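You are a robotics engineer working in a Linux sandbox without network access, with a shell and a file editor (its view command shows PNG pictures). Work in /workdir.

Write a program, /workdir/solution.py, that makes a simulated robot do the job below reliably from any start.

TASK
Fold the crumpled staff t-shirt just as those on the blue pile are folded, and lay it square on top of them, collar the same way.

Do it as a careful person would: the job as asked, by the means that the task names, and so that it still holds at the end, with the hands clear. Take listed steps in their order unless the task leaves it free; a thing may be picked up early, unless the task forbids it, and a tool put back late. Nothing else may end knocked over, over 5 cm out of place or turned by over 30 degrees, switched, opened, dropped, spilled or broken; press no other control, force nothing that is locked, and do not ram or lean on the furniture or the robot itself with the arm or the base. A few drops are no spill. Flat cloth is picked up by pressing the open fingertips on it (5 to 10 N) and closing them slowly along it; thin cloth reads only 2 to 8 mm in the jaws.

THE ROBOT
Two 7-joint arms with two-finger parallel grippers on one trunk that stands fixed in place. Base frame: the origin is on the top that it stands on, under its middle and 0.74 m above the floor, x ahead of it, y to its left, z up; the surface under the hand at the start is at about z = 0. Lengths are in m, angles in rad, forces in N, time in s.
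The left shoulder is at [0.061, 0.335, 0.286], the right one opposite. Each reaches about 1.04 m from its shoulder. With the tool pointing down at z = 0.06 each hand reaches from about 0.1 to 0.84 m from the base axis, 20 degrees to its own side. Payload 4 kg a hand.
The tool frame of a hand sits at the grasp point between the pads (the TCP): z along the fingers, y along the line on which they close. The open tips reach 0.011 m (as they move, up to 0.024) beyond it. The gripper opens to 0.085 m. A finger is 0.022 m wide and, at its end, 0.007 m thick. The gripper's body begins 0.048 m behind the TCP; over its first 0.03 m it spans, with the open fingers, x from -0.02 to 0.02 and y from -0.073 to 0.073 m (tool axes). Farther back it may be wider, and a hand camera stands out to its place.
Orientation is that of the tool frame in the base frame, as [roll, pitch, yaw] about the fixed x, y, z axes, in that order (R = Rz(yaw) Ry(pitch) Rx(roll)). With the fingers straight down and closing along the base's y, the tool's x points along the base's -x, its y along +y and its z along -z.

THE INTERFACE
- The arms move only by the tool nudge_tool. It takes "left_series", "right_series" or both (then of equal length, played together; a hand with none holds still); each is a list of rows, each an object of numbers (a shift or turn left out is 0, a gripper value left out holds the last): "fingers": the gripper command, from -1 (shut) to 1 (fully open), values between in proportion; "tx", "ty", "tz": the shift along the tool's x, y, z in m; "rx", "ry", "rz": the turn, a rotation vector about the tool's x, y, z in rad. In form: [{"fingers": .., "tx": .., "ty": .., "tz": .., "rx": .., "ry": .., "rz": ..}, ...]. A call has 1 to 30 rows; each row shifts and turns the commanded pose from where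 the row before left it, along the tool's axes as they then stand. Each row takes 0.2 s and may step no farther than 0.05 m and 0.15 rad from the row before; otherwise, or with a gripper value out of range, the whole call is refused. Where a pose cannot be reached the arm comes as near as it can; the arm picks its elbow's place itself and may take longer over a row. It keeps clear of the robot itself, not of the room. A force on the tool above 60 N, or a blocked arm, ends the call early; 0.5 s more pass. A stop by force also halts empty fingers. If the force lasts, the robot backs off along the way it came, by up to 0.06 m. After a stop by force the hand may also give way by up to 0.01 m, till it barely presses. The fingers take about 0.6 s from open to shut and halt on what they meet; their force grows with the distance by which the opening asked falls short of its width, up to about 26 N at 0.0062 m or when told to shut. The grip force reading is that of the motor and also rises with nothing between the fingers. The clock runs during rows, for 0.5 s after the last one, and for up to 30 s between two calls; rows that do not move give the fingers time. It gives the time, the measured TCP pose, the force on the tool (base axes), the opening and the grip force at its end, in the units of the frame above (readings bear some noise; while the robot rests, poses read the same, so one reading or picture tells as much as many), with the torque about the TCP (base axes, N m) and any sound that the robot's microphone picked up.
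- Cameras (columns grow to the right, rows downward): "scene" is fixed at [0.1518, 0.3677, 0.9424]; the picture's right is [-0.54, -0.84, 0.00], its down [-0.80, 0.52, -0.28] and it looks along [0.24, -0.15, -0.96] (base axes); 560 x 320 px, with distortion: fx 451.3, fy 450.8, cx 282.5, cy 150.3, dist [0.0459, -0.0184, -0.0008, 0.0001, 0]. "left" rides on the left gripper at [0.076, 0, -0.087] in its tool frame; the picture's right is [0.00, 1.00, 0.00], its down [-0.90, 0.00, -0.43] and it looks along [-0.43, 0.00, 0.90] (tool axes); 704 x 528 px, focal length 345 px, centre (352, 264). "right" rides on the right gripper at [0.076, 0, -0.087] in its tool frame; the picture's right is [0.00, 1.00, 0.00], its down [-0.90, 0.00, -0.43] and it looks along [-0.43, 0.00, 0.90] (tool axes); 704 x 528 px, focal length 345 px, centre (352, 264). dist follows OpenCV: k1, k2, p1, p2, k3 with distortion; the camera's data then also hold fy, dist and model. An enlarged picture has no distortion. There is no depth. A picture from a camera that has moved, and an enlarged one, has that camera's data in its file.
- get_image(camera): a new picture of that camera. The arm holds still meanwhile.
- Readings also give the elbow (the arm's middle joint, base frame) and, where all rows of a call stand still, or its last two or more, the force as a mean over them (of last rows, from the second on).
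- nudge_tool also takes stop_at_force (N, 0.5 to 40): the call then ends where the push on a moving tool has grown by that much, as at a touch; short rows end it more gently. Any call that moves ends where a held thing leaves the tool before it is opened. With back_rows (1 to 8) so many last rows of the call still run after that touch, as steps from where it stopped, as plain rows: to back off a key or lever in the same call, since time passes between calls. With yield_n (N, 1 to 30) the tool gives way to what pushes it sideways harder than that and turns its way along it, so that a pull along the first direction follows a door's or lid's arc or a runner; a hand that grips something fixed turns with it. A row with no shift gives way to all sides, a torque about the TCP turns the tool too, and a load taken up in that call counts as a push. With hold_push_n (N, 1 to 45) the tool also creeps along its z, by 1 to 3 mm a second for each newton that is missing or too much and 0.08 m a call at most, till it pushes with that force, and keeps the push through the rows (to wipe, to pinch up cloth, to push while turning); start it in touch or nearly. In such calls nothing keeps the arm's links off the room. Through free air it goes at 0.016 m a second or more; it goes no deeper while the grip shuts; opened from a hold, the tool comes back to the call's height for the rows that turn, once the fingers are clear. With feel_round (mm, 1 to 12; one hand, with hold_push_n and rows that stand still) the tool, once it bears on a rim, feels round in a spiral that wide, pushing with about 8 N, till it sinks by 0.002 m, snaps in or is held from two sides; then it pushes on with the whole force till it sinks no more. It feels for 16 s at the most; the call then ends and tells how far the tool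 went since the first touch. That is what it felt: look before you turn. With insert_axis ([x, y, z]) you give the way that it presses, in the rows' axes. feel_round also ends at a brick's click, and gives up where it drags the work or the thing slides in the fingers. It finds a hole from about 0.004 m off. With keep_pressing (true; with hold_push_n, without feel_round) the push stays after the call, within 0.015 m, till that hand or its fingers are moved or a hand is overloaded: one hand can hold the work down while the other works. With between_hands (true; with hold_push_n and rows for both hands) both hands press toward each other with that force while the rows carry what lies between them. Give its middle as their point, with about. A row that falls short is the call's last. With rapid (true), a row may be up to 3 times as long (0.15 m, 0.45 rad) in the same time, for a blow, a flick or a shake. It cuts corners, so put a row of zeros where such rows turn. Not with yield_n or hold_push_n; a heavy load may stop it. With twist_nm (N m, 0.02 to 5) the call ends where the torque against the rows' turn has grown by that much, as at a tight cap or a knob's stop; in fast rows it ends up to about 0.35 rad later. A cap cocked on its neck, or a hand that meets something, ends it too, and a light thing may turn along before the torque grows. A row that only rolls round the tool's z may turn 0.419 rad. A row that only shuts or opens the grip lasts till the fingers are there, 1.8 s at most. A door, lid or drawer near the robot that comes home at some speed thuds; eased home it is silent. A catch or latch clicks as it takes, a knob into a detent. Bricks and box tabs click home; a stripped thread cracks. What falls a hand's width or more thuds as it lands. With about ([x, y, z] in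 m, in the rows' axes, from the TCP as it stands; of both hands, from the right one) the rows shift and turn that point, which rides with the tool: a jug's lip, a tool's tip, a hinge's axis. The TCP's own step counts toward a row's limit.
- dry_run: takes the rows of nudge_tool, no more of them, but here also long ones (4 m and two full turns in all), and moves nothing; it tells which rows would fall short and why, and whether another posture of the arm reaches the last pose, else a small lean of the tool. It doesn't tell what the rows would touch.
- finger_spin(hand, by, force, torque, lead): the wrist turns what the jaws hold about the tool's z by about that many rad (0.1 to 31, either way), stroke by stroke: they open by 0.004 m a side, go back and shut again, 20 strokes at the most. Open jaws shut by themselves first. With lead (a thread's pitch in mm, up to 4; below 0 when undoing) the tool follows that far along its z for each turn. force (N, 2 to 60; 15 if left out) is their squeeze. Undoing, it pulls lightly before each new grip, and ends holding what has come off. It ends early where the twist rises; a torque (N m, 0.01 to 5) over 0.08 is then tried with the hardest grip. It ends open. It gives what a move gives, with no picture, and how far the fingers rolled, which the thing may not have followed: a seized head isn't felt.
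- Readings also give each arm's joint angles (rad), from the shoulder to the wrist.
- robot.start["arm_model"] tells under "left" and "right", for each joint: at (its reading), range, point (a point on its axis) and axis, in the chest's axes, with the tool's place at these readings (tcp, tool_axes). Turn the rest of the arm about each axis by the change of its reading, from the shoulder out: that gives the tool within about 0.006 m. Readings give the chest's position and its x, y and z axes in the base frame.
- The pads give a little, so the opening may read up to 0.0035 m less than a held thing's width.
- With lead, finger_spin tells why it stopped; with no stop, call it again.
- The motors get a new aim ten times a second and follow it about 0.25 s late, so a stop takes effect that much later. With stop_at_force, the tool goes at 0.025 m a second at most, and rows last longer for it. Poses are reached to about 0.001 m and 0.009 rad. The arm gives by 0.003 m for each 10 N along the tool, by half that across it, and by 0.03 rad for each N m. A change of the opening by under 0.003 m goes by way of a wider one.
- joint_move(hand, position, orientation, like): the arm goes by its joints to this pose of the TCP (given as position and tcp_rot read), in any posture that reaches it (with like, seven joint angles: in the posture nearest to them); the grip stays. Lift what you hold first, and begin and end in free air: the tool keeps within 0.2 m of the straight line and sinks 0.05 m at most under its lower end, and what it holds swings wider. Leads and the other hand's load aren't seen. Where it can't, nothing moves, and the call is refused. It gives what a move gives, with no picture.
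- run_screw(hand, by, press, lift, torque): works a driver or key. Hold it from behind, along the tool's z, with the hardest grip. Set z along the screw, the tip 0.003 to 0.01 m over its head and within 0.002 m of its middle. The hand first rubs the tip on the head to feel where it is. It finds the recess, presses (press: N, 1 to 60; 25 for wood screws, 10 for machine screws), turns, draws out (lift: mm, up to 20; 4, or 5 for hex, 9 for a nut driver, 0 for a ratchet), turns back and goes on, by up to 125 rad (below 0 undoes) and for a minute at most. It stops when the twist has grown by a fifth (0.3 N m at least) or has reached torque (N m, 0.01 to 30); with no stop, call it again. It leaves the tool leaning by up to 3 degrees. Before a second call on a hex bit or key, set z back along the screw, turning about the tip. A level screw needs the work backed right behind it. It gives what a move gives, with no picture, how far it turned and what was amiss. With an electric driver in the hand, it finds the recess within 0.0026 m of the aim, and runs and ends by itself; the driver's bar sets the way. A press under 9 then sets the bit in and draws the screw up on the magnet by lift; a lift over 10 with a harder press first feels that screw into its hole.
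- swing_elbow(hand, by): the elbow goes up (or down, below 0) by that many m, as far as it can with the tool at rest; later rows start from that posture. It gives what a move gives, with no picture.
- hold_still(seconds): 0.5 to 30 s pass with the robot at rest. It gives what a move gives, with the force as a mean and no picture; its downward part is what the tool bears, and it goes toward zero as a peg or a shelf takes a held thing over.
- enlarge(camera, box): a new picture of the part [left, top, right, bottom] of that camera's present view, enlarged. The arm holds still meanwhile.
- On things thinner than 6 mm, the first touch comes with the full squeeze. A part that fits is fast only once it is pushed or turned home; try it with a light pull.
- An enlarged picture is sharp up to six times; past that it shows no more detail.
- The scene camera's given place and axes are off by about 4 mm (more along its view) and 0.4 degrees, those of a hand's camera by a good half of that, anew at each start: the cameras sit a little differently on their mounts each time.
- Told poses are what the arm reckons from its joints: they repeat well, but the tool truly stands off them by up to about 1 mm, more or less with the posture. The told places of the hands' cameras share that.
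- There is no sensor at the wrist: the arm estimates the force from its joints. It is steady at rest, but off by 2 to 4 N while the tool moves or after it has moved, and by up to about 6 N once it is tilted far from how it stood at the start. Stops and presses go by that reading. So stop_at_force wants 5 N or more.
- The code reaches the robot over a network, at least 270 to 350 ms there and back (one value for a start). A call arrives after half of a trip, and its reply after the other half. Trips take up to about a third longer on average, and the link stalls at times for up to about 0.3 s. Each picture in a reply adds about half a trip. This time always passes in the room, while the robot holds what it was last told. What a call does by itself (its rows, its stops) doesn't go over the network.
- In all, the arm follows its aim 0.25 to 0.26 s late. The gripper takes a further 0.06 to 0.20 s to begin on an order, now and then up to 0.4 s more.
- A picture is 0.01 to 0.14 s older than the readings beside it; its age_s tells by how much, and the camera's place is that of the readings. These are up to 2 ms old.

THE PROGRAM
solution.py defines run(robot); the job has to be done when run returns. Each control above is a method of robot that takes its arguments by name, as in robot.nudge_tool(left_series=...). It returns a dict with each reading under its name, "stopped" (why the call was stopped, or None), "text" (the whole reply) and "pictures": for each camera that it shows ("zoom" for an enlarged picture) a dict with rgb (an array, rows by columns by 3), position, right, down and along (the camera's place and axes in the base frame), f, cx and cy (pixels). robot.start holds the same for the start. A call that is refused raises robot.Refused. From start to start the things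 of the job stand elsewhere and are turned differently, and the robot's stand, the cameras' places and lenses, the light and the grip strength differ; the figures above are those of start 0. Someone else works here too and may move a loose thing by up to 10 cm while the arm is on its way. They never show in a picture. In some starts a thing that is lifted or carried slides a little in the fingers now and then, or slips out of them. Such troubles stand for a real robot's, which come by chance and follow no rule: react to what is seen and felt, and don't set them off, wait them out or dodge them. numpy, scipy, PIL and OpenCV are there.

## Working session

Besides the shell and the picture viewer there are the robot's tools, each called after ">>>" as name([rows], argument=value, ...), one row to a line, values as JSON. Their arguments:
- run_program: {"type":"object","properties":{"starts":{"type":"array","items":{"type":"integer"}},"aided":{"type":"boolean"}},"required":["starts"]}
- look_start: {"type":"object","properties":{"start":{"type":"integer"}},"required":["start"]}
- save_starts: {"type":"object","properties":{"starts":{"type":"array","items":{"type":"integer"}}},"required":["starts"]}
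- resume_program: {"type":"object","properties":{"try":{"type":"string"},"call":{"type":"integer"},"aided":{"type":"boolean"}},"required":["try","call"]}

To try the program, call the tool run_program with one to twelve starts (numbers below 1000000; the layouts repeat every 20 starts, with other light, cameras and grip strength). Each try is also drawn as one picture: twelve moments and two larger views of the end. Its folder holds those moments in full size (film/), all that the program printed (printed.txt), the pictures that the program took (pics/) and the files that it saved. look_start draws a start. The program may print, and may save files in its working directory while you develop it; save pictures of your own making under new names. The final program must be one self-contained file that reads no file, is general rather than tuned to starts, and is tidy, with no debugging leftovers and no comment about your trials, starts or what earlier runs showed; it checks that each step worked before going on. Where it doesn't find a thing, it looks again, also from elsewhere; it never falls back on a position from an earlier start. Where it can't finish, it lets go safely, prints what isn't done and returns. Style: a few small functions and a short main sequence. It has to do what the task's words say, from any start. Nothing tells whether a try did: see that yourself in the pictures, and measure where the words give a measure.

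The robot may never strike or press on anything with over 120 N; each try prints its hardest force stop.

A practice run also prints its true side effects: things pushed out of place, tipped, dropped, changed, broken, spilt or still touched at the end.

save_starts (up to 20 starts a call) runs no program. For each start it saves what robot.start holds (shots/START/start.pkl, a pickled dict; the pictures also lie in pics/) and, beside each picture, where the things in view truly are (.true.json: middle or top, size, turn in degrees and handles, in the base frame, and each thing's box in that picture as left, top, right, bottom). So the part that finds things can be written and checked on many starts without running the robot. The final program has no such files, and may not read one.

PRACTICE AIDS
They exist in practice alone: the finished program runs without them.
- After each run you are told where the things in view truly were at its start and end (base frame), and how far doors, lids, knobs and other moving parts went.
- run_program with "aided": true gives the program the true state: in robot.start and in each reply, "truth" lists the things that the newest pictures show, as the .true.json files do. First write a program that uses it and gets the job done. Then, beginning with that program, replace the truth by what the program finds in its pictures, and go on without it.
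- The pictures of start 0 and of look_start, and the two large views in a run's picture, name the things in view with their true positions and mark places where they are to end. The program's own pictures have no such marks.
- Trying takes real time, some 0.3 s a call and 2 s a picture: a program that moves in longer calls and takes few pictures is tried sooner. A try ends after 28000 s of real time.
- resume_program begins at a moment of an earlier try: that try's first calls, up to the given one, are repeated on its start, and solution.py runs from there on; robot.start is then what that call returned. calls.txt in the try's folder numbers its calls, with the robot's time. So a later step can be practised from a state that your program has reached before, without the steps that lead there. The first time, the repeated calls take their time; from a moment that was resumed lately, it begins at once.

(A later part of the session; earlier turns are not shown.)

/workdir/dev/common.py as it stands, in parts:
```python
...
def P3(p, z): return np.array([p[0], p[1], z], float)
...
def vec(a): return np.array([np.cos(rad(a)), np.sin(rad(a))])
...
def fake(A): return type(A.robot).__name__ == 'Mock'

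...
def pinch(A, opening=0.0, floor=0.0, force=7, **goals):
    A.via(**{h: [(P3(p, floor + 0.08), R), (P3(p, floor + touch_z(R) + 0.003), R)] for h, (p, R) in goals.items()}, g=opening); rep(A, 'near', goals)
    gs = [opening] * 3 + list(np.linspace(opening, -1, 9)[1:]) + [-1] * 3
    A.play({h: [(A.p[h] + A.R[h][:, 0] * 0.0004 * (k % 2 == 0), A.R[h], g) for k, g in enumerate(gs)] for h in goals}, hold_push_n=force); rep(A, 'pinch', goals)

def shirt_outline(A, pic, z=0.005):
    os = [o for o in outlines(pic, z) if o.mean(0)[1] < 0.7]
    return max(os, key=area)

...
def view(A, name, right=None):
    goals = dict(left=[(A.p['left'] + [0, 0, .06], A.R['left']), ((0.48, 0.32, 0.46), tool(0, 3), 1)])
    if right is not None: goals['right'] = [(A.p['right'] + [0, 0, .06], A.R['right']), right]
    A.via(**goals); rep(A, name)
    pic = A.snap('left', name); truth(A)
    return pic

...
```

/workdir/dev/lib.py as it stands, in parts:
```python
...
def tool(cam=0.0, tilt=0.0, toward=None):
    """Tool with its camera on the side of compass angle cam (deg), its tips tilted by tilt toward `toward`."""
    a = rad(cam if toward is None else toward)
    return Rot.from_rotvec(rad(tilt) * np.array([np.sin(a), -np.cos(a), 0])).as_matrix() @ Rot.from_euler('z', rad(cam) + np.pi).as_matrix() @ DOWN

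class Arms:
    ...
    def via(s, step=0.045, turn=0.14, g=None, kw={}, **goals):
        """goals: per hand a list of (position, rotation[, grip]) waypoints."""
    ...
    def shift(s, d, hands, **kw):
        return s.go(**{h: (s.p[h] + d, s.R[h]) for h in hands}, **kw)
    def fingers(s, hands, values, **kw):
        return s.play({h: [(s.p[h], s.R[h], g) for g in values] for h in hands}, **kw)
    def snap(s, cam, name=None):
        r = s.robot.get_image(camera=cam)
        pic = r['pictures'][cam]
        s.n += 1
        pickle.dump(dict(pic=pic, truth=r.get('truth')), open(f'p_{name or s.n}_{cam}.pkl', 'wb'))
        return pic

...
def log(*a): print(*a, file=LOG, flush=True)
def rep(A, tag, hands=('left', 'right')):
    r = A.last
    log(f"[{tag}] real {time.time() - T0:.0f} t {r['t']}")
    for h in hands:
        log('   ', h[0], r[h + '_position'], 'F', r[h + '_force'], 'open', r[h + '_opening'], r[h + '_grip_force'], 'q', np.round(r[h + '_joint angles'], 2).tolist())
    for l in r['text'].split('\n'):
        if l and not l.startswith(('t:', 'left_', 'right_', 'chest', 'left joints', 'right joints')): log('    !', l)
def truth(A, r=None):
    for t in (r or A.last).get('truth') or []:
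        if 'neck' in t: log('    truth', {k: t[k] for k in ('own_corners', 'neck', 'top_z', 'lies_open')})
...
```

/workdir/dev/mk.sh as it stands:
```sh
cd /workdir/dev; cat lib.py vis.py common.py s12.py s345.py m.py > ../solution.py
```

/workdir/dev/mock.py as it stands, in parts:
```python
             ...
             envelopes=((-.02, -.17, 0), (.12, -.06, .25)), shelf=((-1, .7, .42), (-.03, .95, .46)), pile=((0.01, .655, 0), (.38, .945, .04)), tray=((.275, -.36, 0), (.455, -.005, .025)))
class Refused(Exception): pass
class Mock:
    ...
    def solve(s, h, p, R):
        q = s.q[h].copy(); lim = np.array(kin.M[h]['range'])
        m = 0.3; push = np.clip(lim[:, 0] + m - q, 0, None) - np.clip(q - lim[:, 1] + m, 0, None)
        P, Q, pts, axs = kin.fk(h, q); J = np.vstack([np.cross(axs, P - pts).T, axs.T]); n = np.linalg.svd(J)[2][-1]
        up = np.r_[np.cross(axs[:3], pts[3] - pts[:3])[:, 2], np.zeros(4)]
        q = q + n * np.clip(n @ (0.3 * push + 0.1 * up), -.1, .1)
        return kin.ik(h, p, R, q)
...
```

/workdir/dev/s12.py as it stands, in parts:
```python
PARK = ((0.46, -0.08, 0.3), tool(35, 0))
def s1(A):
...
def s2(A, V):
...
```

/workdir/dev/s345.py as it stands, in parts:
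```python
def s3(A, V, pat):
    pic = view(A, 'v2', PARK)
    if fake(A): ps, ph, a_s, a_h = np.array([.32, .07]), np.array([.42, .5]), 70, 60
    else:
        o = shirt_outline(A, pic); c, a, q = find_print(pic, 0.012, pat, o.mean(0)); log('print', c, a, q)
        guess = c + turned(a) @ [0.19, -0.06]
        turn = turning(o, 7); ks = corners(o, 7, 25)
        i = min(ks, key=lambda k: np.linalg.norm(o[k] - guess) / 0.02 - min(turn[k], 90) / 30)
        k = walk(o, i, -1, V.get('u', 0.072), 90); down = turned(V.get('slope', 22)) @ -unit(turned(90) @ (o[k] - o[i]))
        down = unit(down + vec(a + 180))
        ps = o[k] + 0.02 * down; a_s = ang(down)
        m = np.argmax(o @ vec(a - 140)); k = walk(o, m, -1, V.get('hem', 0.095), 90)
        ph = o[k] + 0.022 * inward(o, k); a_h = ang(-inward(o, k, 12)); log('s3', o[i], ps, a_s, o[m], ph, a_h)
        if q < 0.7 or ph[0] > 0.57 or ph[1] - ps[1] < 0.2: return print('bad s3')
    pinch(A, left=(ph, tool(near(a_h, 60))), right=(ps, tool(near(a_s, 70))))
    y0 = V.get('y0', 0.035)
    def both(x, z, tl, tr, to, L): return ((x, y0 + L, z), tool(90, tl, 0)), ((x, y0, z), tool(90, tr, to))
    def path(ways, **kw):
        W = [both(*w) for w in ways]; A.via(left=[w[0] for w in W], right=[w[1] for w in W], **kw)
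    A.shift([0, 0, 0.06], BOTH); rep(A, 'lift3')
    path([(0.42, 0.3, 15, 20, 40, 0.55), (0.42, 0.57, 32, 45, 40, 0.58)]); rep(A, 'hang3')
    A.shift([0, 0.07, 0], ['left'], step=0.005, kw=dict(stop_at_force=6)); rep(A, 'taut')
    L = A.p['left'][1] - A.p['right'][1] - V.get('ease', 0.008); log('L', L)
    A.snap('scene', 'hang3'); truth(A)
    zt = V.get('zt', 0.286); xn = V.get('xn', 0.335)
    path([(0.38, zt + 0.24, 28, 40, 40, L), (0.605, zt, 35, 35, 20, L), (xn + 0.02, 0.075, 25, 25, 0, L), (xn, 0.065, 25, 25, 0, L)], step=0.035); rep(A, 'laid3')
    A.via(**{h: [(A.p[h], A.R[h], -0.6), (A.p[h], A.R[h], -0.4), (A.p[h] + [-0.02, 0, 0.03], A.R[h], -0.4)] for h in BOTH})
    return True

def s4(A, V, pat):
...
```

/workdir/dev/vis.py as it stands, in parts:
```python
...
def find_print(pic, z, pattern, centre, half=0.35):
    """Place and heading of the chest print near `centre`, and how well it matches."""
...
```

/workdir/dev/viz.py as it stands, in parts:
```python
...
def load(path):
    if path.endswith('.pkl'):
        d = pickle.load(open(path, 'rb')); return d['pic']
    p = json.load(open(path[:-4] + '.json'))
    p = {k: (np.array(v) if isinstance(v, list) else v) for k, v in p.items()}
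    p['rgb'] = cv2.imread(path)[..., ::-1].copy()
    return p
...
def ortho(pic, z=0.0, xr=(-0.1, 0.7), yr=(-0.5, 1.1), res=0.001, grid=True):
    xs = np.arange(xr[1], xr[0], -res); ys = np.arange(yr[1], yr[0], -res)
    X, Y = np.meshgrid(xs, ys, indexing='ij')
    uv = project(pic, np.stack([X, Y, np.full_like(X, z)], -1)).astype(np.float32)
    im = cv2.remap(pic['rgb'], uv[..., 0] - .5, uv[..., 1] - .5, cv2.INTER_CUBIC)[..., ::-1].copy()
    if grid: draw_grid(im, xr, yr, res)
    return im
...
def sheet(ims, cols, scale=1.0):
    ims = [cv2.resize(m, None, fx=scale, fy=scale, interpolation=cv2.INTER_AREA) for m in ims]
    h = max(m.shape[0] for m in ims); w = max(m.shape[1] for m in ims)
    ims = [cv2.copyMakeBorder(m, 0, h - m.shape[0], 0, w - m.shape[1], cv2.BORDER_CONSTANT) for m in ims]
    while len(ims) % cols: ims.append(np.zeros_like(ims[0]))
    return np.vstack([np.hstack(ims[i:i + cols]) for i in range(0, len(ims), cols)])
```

View /workdir/dev/o.png

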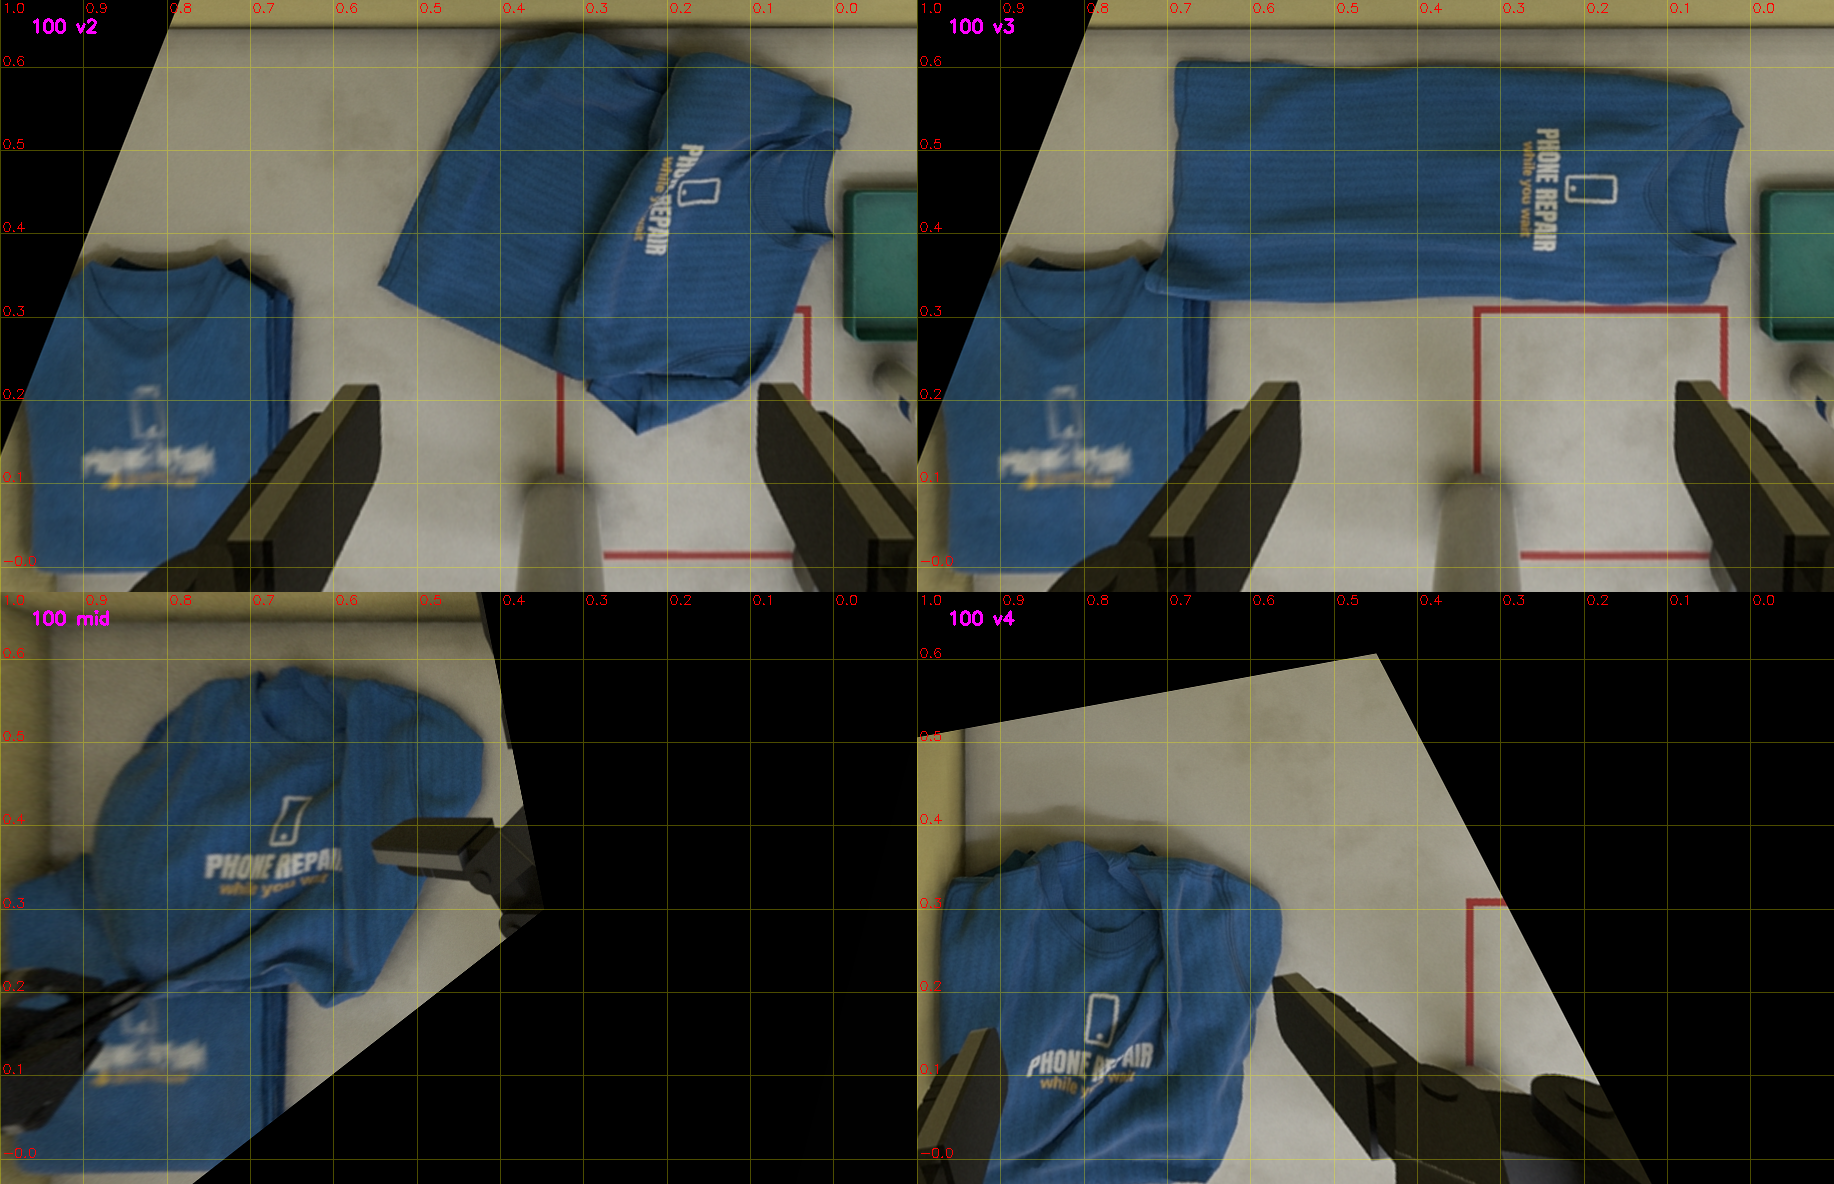

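View /workdir/runs/009_start100/film.png

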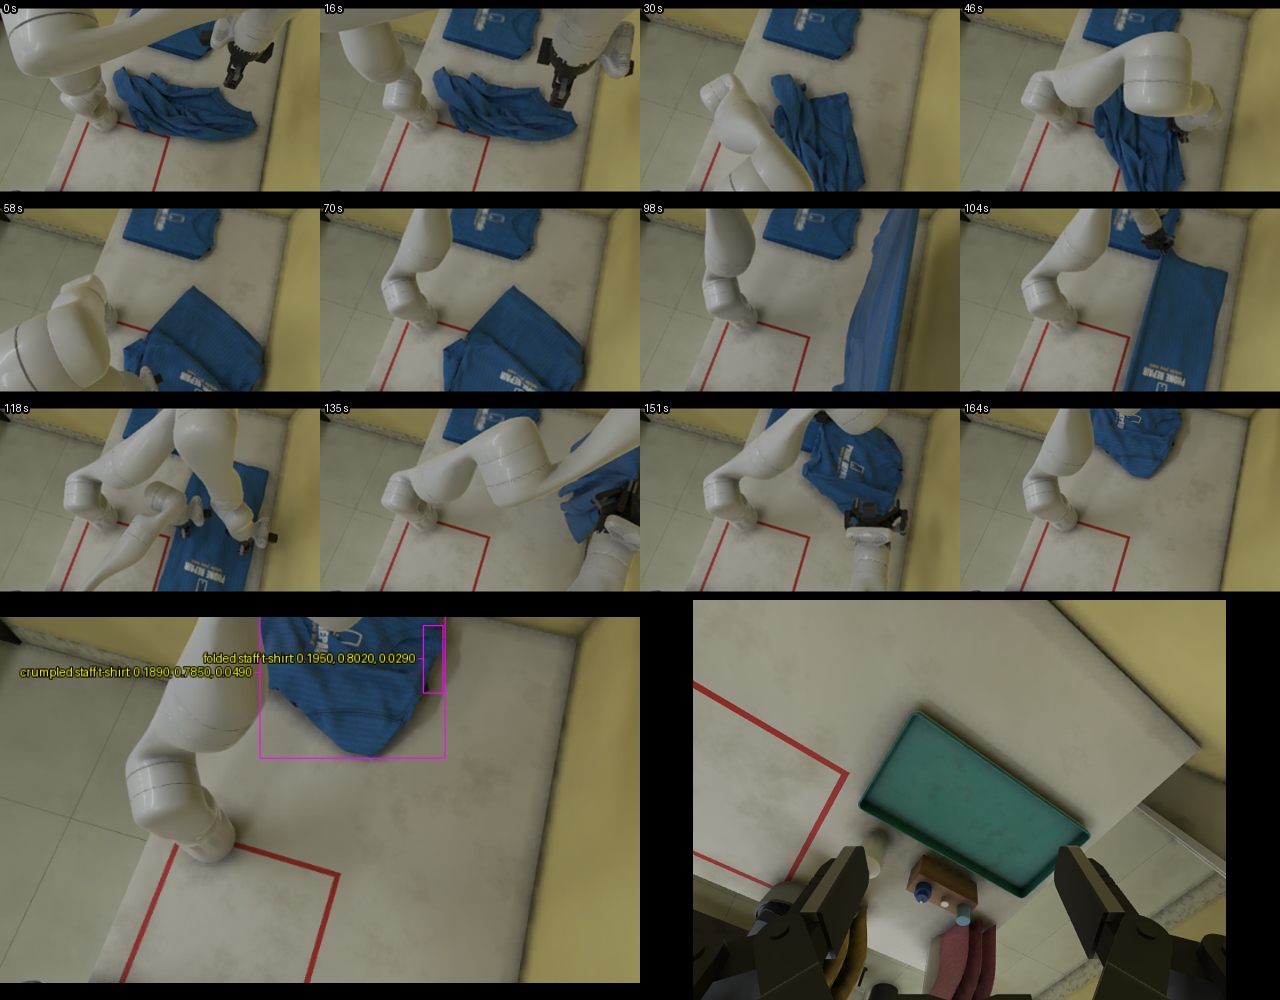

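```bash
cd /workdir/dev; cat ../runs/009_start100/calls.txt | tr '\n' ';' | sed 's/ s /:/g'; python3 - <<'E'
s=open('common.py').read()
a=s.index('    gs = [opening] * 3'); b=s.index('def shirt_outline')
s=s[:a]+'''    A.fingers(goals, [opening] * 3 + list(np.linspace(opening, -1, 5)[1:]) + [-1], hold_push_n=force); rep(A, 'pinch', goals)

'''+s[b:]
open('common.py','w').write(s)
s=open('s345.py').read()
s=s[:s.index('def s4')]+'''def s4(A, V, pat, pic):
    if fake(A): y, xa, xb = V.get('y0', 0.035) + 0.36, V.get('xn', 0.335) - 0.012, V.get('xn', 0.335) + 0.263
    else:
        o = shirt_outline(A, pic, 0.012)
        y = o[:, 1].min() + V.get('s', 0.375); xs = o[abs(o[:, 1] - y) < 0.03, 0]; xa, xb = xs.min(), xs.max(); log('strip', y, xa, xb)
        if not 0.24 < xb - xa < 0.33: return print('bad s4')
    e = V.get('e', 0.025); D = xb - xa - 2 * e; tl = 20 + max(0, xb - e - 0.56) * 400; xr = xa + e
    pinch(A, floor=0.004, left=((xb - e - 0.006, y), tool(0, tl)), right=((xr - 0.003, y), tool(25, 10 + max(0, y - 0.34) * 200)))
    def both(r, a, z):
        lean = np.interp(r[1], [0.28, 0.40, 0.56], [15, 22, 50])
        return (P3(np.array(r) + D * vec(a), z), tool(a, tl + 3, a - np.interp(r[1], [0.1, 0.4], [30, 0]))), (P3(r, z), tool(max(a, 15), lean, 70))
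    def path(ways, **kw):
        W = [both(*w) for w in ways]; A.via(left=[w[0] for w in W], right=[w[1] for w in W], **kw)
    ye = V.get('ye', 0.55); h = V.get('h', 0.08); b = 0.62 - (ye - y) - h + V.get('more', 0); z = 0.03 + h
    path([((xr, y - 0.03), 0, 0.07), ((xr, y - min(h, b)), 0, z), ((xr, y - b), 0, z)], step=0.035); rep(A, 'back')
    A.snap('scene', 'back'); truth(A)
    path([((xr, 0.28), 0, z), ((xr, 0.40), 0, (z + 0.085) / 2), ((xr, ye), 0, 0.085)], step=0.035); rep(A, 'rolled')
    A.snap('scene', 'rolled'); truth(A)
    path([((xr - 0.07, ye), 14, 0.085), ((0.225, ye), 40, 0.085)], step=0.025); rep(A, 'turned')
    A.via(right=[(A.p['right'], A.R['right'], -0.5), (A.p['right'] - 0.05 * A.R['right'][:, 2] + [0, 0, 0.02], A.R['right'], -0.3),
                 ((0.33, 0.35, 0.2), tool(60, 45), 1), ((0.42, 0.3, 0.3), tool(100, 50, 90), 1)]); rep(A, 'free4')
    A.snap('right', 'mid'); truth(A)
    goal = np.array([0.009 + 0.012, 0.945 - e - 0.005])
    A.via(left=[((0.33, 0.81, 0.085), tool(55, 20)), ((0.22, 0.885, 0.085), tool(72, 35)), (P3(goal, 0.085), tool(90, 48))], step=0.025); rep(A, 'dragged')
    A.via(left=[(A.p['left'], A.R['left'], -0.5), (A.p['left'] - 0.05 * A.R['left'][:, 2] + [0, 0, 0.02], A.R['left'], -0.3), ((0.08, 0.82, 0.2), tool(80, 5), 1), ((0.31, 0.79, 0.32), tool(0, 8))],
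          right=[((0.44, 0.2, 0.3), tool(70, 30)), ((0.45, 0.1, 0.3), tool(50, 20)), PARK, PARK]); rep(A, 'end')
    pic = A.snap('left', 'v4'); truth(A)
    if not fake(A) and pat is not None: log('print', *find_print(pic, 0.065, pat, np.array([.2, .75])))
    return True
'''
s=s.replace("    A.shift([0, 0.07, 0], ['left'], step=0.005, kw=dict(stop_at_force=6)); rep(A, 'taut')\n    L = A.p['left'][1] - A.p['right'][1] - V.get('ease', 0.008); log('L', L)\n","    L = V.get('L', 0.63)\n").replace("40, 0.58)]","40, V.get('L', 0.63))]")
open('s345.py','w').write(s)
E
cat > m.py <<'E'
def run(robot):
    A = Arms(robot); V = {}
    if fake(A): s1(A); s2(A, V); s3(A, V, None); pic = view(A, 'v3', PARK)
    else: pic = robot.start['pictures']['left']
    s4(A, V, None, pic)
E
sh mk.sh; python3 mock.py 0; grep -A2 -E "^\[(back|rolled|turned|free4|dragged|end)" /tmp/mock/log.txt | cut -c1-150 | tail -18
```

```text
1 7.5:joint_move;2 16.4:joint_move;3 16.8:get_image;4 20.1:nudge_tool;5 24.1:nudge_tool;6 27.6:nudge_tool;7 29.7:nudge_tool;8 33.3:nudge_tool;9 33.7:get_image;10 36.9:nudge_tool;11 45.8:nudge_tool;12 51.3:nudge_tool;13 51.6:get_image;14 58.2:nudge_tool;15 61.1:nudge_tool;16 64.6:nudge_tool;17 65.1:get_image;18 69.5:nudge_tool;19 69.9:get_image;20 74.7:nudge_tool;21 75.1:get_image;22 79.6:nudge_tool;23 89.2:nudge_tool;24 90.5:nudge_tool;25 94.2:nudge_tool;26 97.9:nudge_tool;27 98.3:get_image;28 104.0:nudge_tool;29 105.8:nudge_tool;30 110.2:nudge_tool;31 110.7:get_image;32 112.3:swing_elbow;33 113.9:swing_elbow;34 118.2:nudge_tool;35 128.1:nudge_tool;36 135.1:nudge_tool;37 137.2:swing_elbow;38 137.5:get_image;39 144.5:nudge_tool;40 151.2:nudge_tool;41 151.6:get_image;42 155.2:nudge_tool;43 158.9:nudge_tool;44 163.5:nudge_tool;45 163.9:get_image;=== start 0
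   WARN call 27 {'Lupper-Rfore': 0.014, 'Lupper-Rwrist': 0.017}
   WARN call 33 {'Lupper-Rfore': -0.006, 'Lupper-Rwrist': -0.003, 'Lbase-Rfore': -0.004, 'Lbase-Rwrist': -0.001}
   WARN call 34 {'Lbase-Rfore': -0.004, 'Lbase-Rwrist': -0.001, 'Lupper-Rfore': -0.013, 'Lupper-Rwrist': -0.012}
   WARN call 36 {'left fore shelf': 0.008}
   WARN call 37 {'left fore shelf': 0.008}
sim time 98
[back] real 1 t 74.9
    l [0.573, 0.01, 0.11] F [0, 0, 0] open 0.004 0 q [0.78, 0.66, 0.31, 1.79, -0.68, 0.27, 0.04]
    r [0.3479, 0.01, 0.11] F [0, 0, 0] open 0.004 0 q [0.53, 0.49, -0.35, 2.04, 0.15, 0.39, -0.7]
[rolled] real 1 t 79.6
    l [0.573, 0.55, 0.085] F [0, 0, 0] open 0.004 0 q [-0.76, 0.68, -0.32, 1.9, -0.33, 0.17, 0.87]
    r [0.348, 0.5499, 0.085] F [0, 0, 0] open 0.004 0 q [1.24, 1.28, -0.07, 0.67, 0.22, 0.36, -1.14]
[turned] real 1 t 83.0
    l [0.3974, 0.6946, 0.085] F [0, 0, 0] open 0.004 0 q [-1.05, 0.57, -0.22, 2.15, -0.52, -0.06, 0.71]
    r [0.225, 0.55, 0.085] F [0, 0, 0] open 0.004 0 q [1.47, 1.2, 0.09, 0.87, 0.38, 0.28, -1.1]
[free4] real 1 t 86.4
    l [0.3974, 0.6946, 0.085] F [0, 0, 0] open 0.004 0 q [-1.05, 0.57, -0.22, 2.15, -0.52, -0.06, 0.71]
    r [0.42, 0.3, 0.3] F [0, 0, 0] open 0.085 0 q [0.28, 0.94, -1.22, 1.34, 0.7, 0.57, 0.4]
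[dragged] real 1 t 92.0
    l [0.021, 0.915, 0.085] F [0, 0, 0] open 0.004 0 q [-2.01, 0.81, -0.46, 2.15, -0.24, -0.62, 0.52]
    r [0.42, 0.3, 0.3] F [0, 0, 0] open 0.085 0 q [0.28, 0.94, -1.22, 1.34, 0.7, 0.57, 0.4]
[end] real 1 t 97.6
    l [0.31, 0.79, 0.32] F [0, 0, 0] open 0.085 0 q [-1.14, 0.47, 0.02, 1.21, -0.14, 1.41, 1.18]
    r [0.46, -0.08, 0.3] F [0, 0, 0] open 0.085 0 q [0.11, 0.5, -0.73, 1.36, 0.33, 1.41, -0.22]
```

```bash
cd /workdir/dev; sed -i 's/0.3 \* push + 0.1 \* up/0.3 * push + UP * up/; s/^class Refused(Exception): pass/UP = float(os.environ.get("UP", 0))\nclass Refused(Exception): pass/' mock.py; cp ../solution.py /tmp/cur.py; cp ../runs/007_start100/solution.py ../solution.py; sed -i "s/return getattr(A.robot, 'fake', False)/return True/" ../solution.py; for u in 0 0.03 0.1; do echo UP $u; UP=$u python3 mock.py 100 >/dev/null; grep -A2 -E "^\[(v1|hang|laid|v2|hang3|laid3|v3)\]" /tmp/mock/log.txt | grep -oE "q \[[-0-9.]+, [-0-9.]+, [-0-9.]+" | sed 's/q .//' | tr '\n' '|'; echo; done; echo real; grep -A2 -E "^\[(v1|hang|laid|v2|hang3|laid3|v3)\]" ../runs/007_start100/log.txt | grep -oE "q \[[-0-9.]+, [-0-9.]+, [-0-9.]+" | sed 's/q .//' | tr '\n' '|'; cp /tmp/cur.py ../solution.py
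```

```text
UP 0
0.42, 0.04, 0.42|0.53, 0.04, 0.0|0.03, -0.07, 0.67|1.04, 0.65, 0.08|0.86, 0.51, 0.05|0.11, 1.03, -0.7|0.56, 0.04, 0.57|-0.18, 0.09, -0.76|-0.48, 0.35, 1.01|-0.03, 0.15, -1.16|-0.66, 0.73, 0.72|0.84, 0.8, -0.58|0.46, 0.04, 0.46|-0.22, 0.09, -0.8|
UP 0.03
0.43, 0.04, 0.43|0.54, 0.04, 0.01|0.04, -0.07, 0.68|1.04, 0.65, 0.09|0.87, 0.51, 0.05|0.11, 1.02, -0.69|0.56, 0.04, 0.57|-0.15, 0.08, -0.72|-0.48, 0.35, 0.99|0.02, 0.13, -1.07|-0.68, 0.72, 0.68|0.88, 0.78, -0.51|0.4, 0.04, 0.4|-0.09, 0.08, -0.65|
UP 0.1
0.38, 0.04, 0.38|0.53, 0.04, 0.0|-0.04, -0.06, 0.61|1.03, 0.65, 0.07|0.84, 0.51, 0.02|0.12, 1.02, -0.68|0.48, 0.04, 0.48|-0.1, 0.08, -0.67|-0.52, 0.33, 0.89|0.13, 0.11, -0.92|-0.77, 0.69, 0.54|0.97, 0.75, -0.38|0.21, 0.04, 0.2|0.11, 0.06, -0.43|
real
0.35, 0.03, 0.34|0.58, 0.04, 0.06|-0.12, -0.06, 0.54|1.07, 0.66, 0.16|0.84, 0.52, 0.02|0.13, 1.01, -0.65|0.43, 0.03, 0.43|-0.08, 0.07, -0.64|-0.53, 0.34, 0.89|0.11, 0.11, -0.95|-0.72, 0.7, 0.62|0.91, 0.78, -0.47|0.27, 0.04, 0.26|-0.02, 0.07, -0.56|
```

```bash
cd /workdir/dev; sed -i 's/os.environ.get("UP", 0)/os.environ.get("UP", 0.07)/' mock.py; python3 - <<'E'
s=open('s345.py').read()
s=s.replace("tool(max(a, 15), lean, 70))","tool(max(a, 15), lean, 75 + 0.6 * a))").replace("((0.225, ye), 40, 0.085)","((0.235, ye), 38, 0.085)")
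s=s.replace("((0.33, 0.35, 0.2), tool(60, 45), 1)","((0.35, 0.42, 0.15), tool(60, 35, 90), 1)")
s=s.replace("(P3(goal, 0.085), tool(90, 48))","(P3(goal, 0.085), tool(90, 48, 100))")
open('s345.py','w').write(s)
E
sh mk.sh; python3 mock.py 0
```

```text
=== start 0
   WARN call 27 {'Lupper-Rfore': 0.014, 'Lupper-Rwrist': 0.017}
   WARN call 29 {'Lwrist-Rvis': 0.019}
   WARN call 31 {'Lwrist-Rvis': 0.018}
sim time 98
```

>>> resume_program(try="009_start100", call=31, aided=true)

```text
start 100: the program ran to its end; ended at 154 s after 12 calls; force stops 0; side effects: none; picture: runs/010_start100/film.png
truly, at the start (base frame, m): crumpled staff t-shirt middle [0.281, 0.432, 0.022], its own corners (two of the hem, then the upper outer ends) [[0.177, 0.532, 0.002], [0.161, 0.4, 0.001], [0.17, 0.547, 0.025], [0.369, 0.436, 0.027]], the middle of its top edge [0.492, 0.52, 0.002], 27% lying open
truly, at the end (base frame, m): crumpled staff t-shirt middle [0.181, 0.828, 0.051], its own corners (two of the hem, then the upper outer ends) [[0.294, 0.891, 0.048], [0.322, 0.784, 0.047], [0.24, 0.887, 0.065], [0.217, 0.771, 0.05]], the middle of its top edge [0.376, 0.86, 0.04], 27% lying open; folded staff t-shirt middle [0.195, 0.802, 0.029], turned -89.0 degrees; folded staff t-shirt middle [0.201, 0.794, 0.009], turned -91.0 degrees
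```

```bash
cd /workdir/dev; cut -c1-200 ../runs/010_start100/log.txt; python3 - <<'E'
from viz import *
d='../runs/010_start100/'
ims=[cv2.resize(load(d+f)['rgb'][...,::-1],None,fx=1.5,fy=1.5) for f in ('p_back_scene.pkl','p_rolled_scene.pkl')]
ims+=[load(d+'p_mid_right.pkl')['rgb'][...,::-1].copy(), ortho(load(d+'p_v4_left.pkl'),z=0.06,xr=(-0.03,0.47),yr=(0.5,1.0),res=0.0009)]
cv2.imwrite('o.png',sheet(ims,2))
E
```

```text
strip 0.38879375333792004 0.3232462872393511 0.5985958050689938
[near] real 348 t 114.8
    l [0.5668, 0.3889, 0.0364] F [1.2, 1.1, -2.2] open 0.042 0.0 q [-0.3, 0.7, -0.2, 2.09, -0.61, -0.09, 0.8]
    r [0.347, 0.3896, 0.0362] F [0.5, -0.8, 1.1] open 0.0428 0.0 q [1.22, 1.27, -0.29, 0.59, 0.6, 1.11, -1.07]
[pinch] real 491 t 123.7
    l [0.5731, 0.3886, 0.0304] F [0.3, -0.1, 7.9] open 0.006 13.6 q [-0.31, 0.73, -0.21, 2.07, -0.6, -0.12, 0.8]
    r [0.3522, 0.3921, 0.0298] F [0.5, -1.3, 6.7] open 0.0036 28.4 q [1.22, 1.29, -0.28, 0.58, 0.6, 1.1, -1.07]
[back] real 581 t 127.5
    l [0.5733, 0.0095, 0.1054] F [-3.0, 1.6, -0.6] open 0.0048 28.9 q [0.8, 0.67, 0.36, 1.8, -0.8, 0.29, 0.16]
    r [0.349, 0.0091, 0.1073] F [-0.9, 1.5, -1.0] open 0.0036 28.9 q [0.36, 0.55, -0.56, 2.02, 0.39, 0.44, -0.9]
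    truth {'own_corners': [[0.536, 0.271, 0.002], [0.431, 0.278, 0.002], [0.512, 0.146, 0.009], [0.405, 0.173, 0.029]], 'neck': [0.459, 0.024, 0.002], 'top_z': 0.1, 'lies_open': 0.24}
[rolled] real 702 t 133.0
    l [0.573, 0.5497, 0.0855] F [-2.7, 1.6, -1.2] open 0.0048 28.4 q [-0.73, 0.67, -0.27, 1.91, -0.54, 0.18, 1.06]
    r [0.3479, 0.5503, 0.0854] F [-0.9, -2.0, -0.3] open 0.0036 28.1 q [1.14, 1.31, -0.35, 0.65, 0.49, 0.38, -1.21]
    truth {'own_corners': [[0.53, 0.475, 0.002], [0.418, 0.476, 0.001], [0.501, 0.36, 0.014], [0.393, 0.42, 0.02]], 'neck': [0.446, 0.233, 0.002], 'top_z': 0.083, 'lies_open': 0.28}
[turned] real 753 t 136.4
    l [0.4123, 0.6884, 0.0844] F [-0.9, 0.0, -1.5] open 0.0048 28.5 q [-1.03, 0.58, -0.24, 2.14, -0.68, -0.06, 0.89]
    r [0.2356, 0.5501, 0.085] F [-0.4, 0.5, -0.5] open 0.0036 28.7 q [1.04, 1.35, -0.78, 0.75, 0.55, 0.43, -0.71]
[free4] real 813 t 140.3
    l [0.4126, 0.6881, 0.0844] F [-0.3, 0.7, -1.1] open 0.0048 29.3 q [-1.03, 0.58, -0.24, 2.14, -0.68, -0.06, 0.89]
    r [0.4184, 0.2994, 0.3006] F [-1.0, -0.1, -0.7] open 0.0852 0.1 q [0.27, 0.96, -1.25, 1.35, 0.77, 0.59, 0.35]
    truth {'own_corners': [[0.433, 0.595, 0.002], [0.338, 0.532, 0.001], [0.47, 0.487, 0.014], [0.348, 0.474, 0.019]], 'neck': [0.495, 0.351, 0.002], 'top_z': 0.079, 'lies_open': 0.29}
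[dragged] real 908 t 146.1
    l [0.0206, 0.9125, 0.0845] F [0.6, 0.0, -1.4] open 0.0044 29.2 q [-1.85, 0.78, -0.38, 2.16, -0.5, -0.7, 0.65]
    r [0.4183, 0.2995, 0.3006] F [-1.0, -0.2, -0.9] open 0.0852 0.0 q [0.27, 0.96, -1.25, 1.35, 0.77, 0.59, 0.35]
[end] real 941 t 153.7
    l [0.3074, 0.7902, 0.3209] F [0.3, -0.5, -1.8] open 0.0852 0.1 q [-0.95, 0.48, 0.36, 1.22, -0.3, 1.43, 1.3]
    r [0.4584, -0.0797, 0.2999] F [-0.9, 0.8, -0.5] open 0.0852 0.1 q [0.04, 0.53, -0.87, 1.36, 0.4, 1.43, -0.29]
    truth {'own_corners': [[0.294, 0.891, 0.048], [0.322, 0.784, 0.047], [0.24, 0.887, 0.065], [0.217, 0.771, 0.05]], 'neck': [0.376, 0.86, 0.04], 'top_z': 0.085, 'lies_open': 0.27}
```

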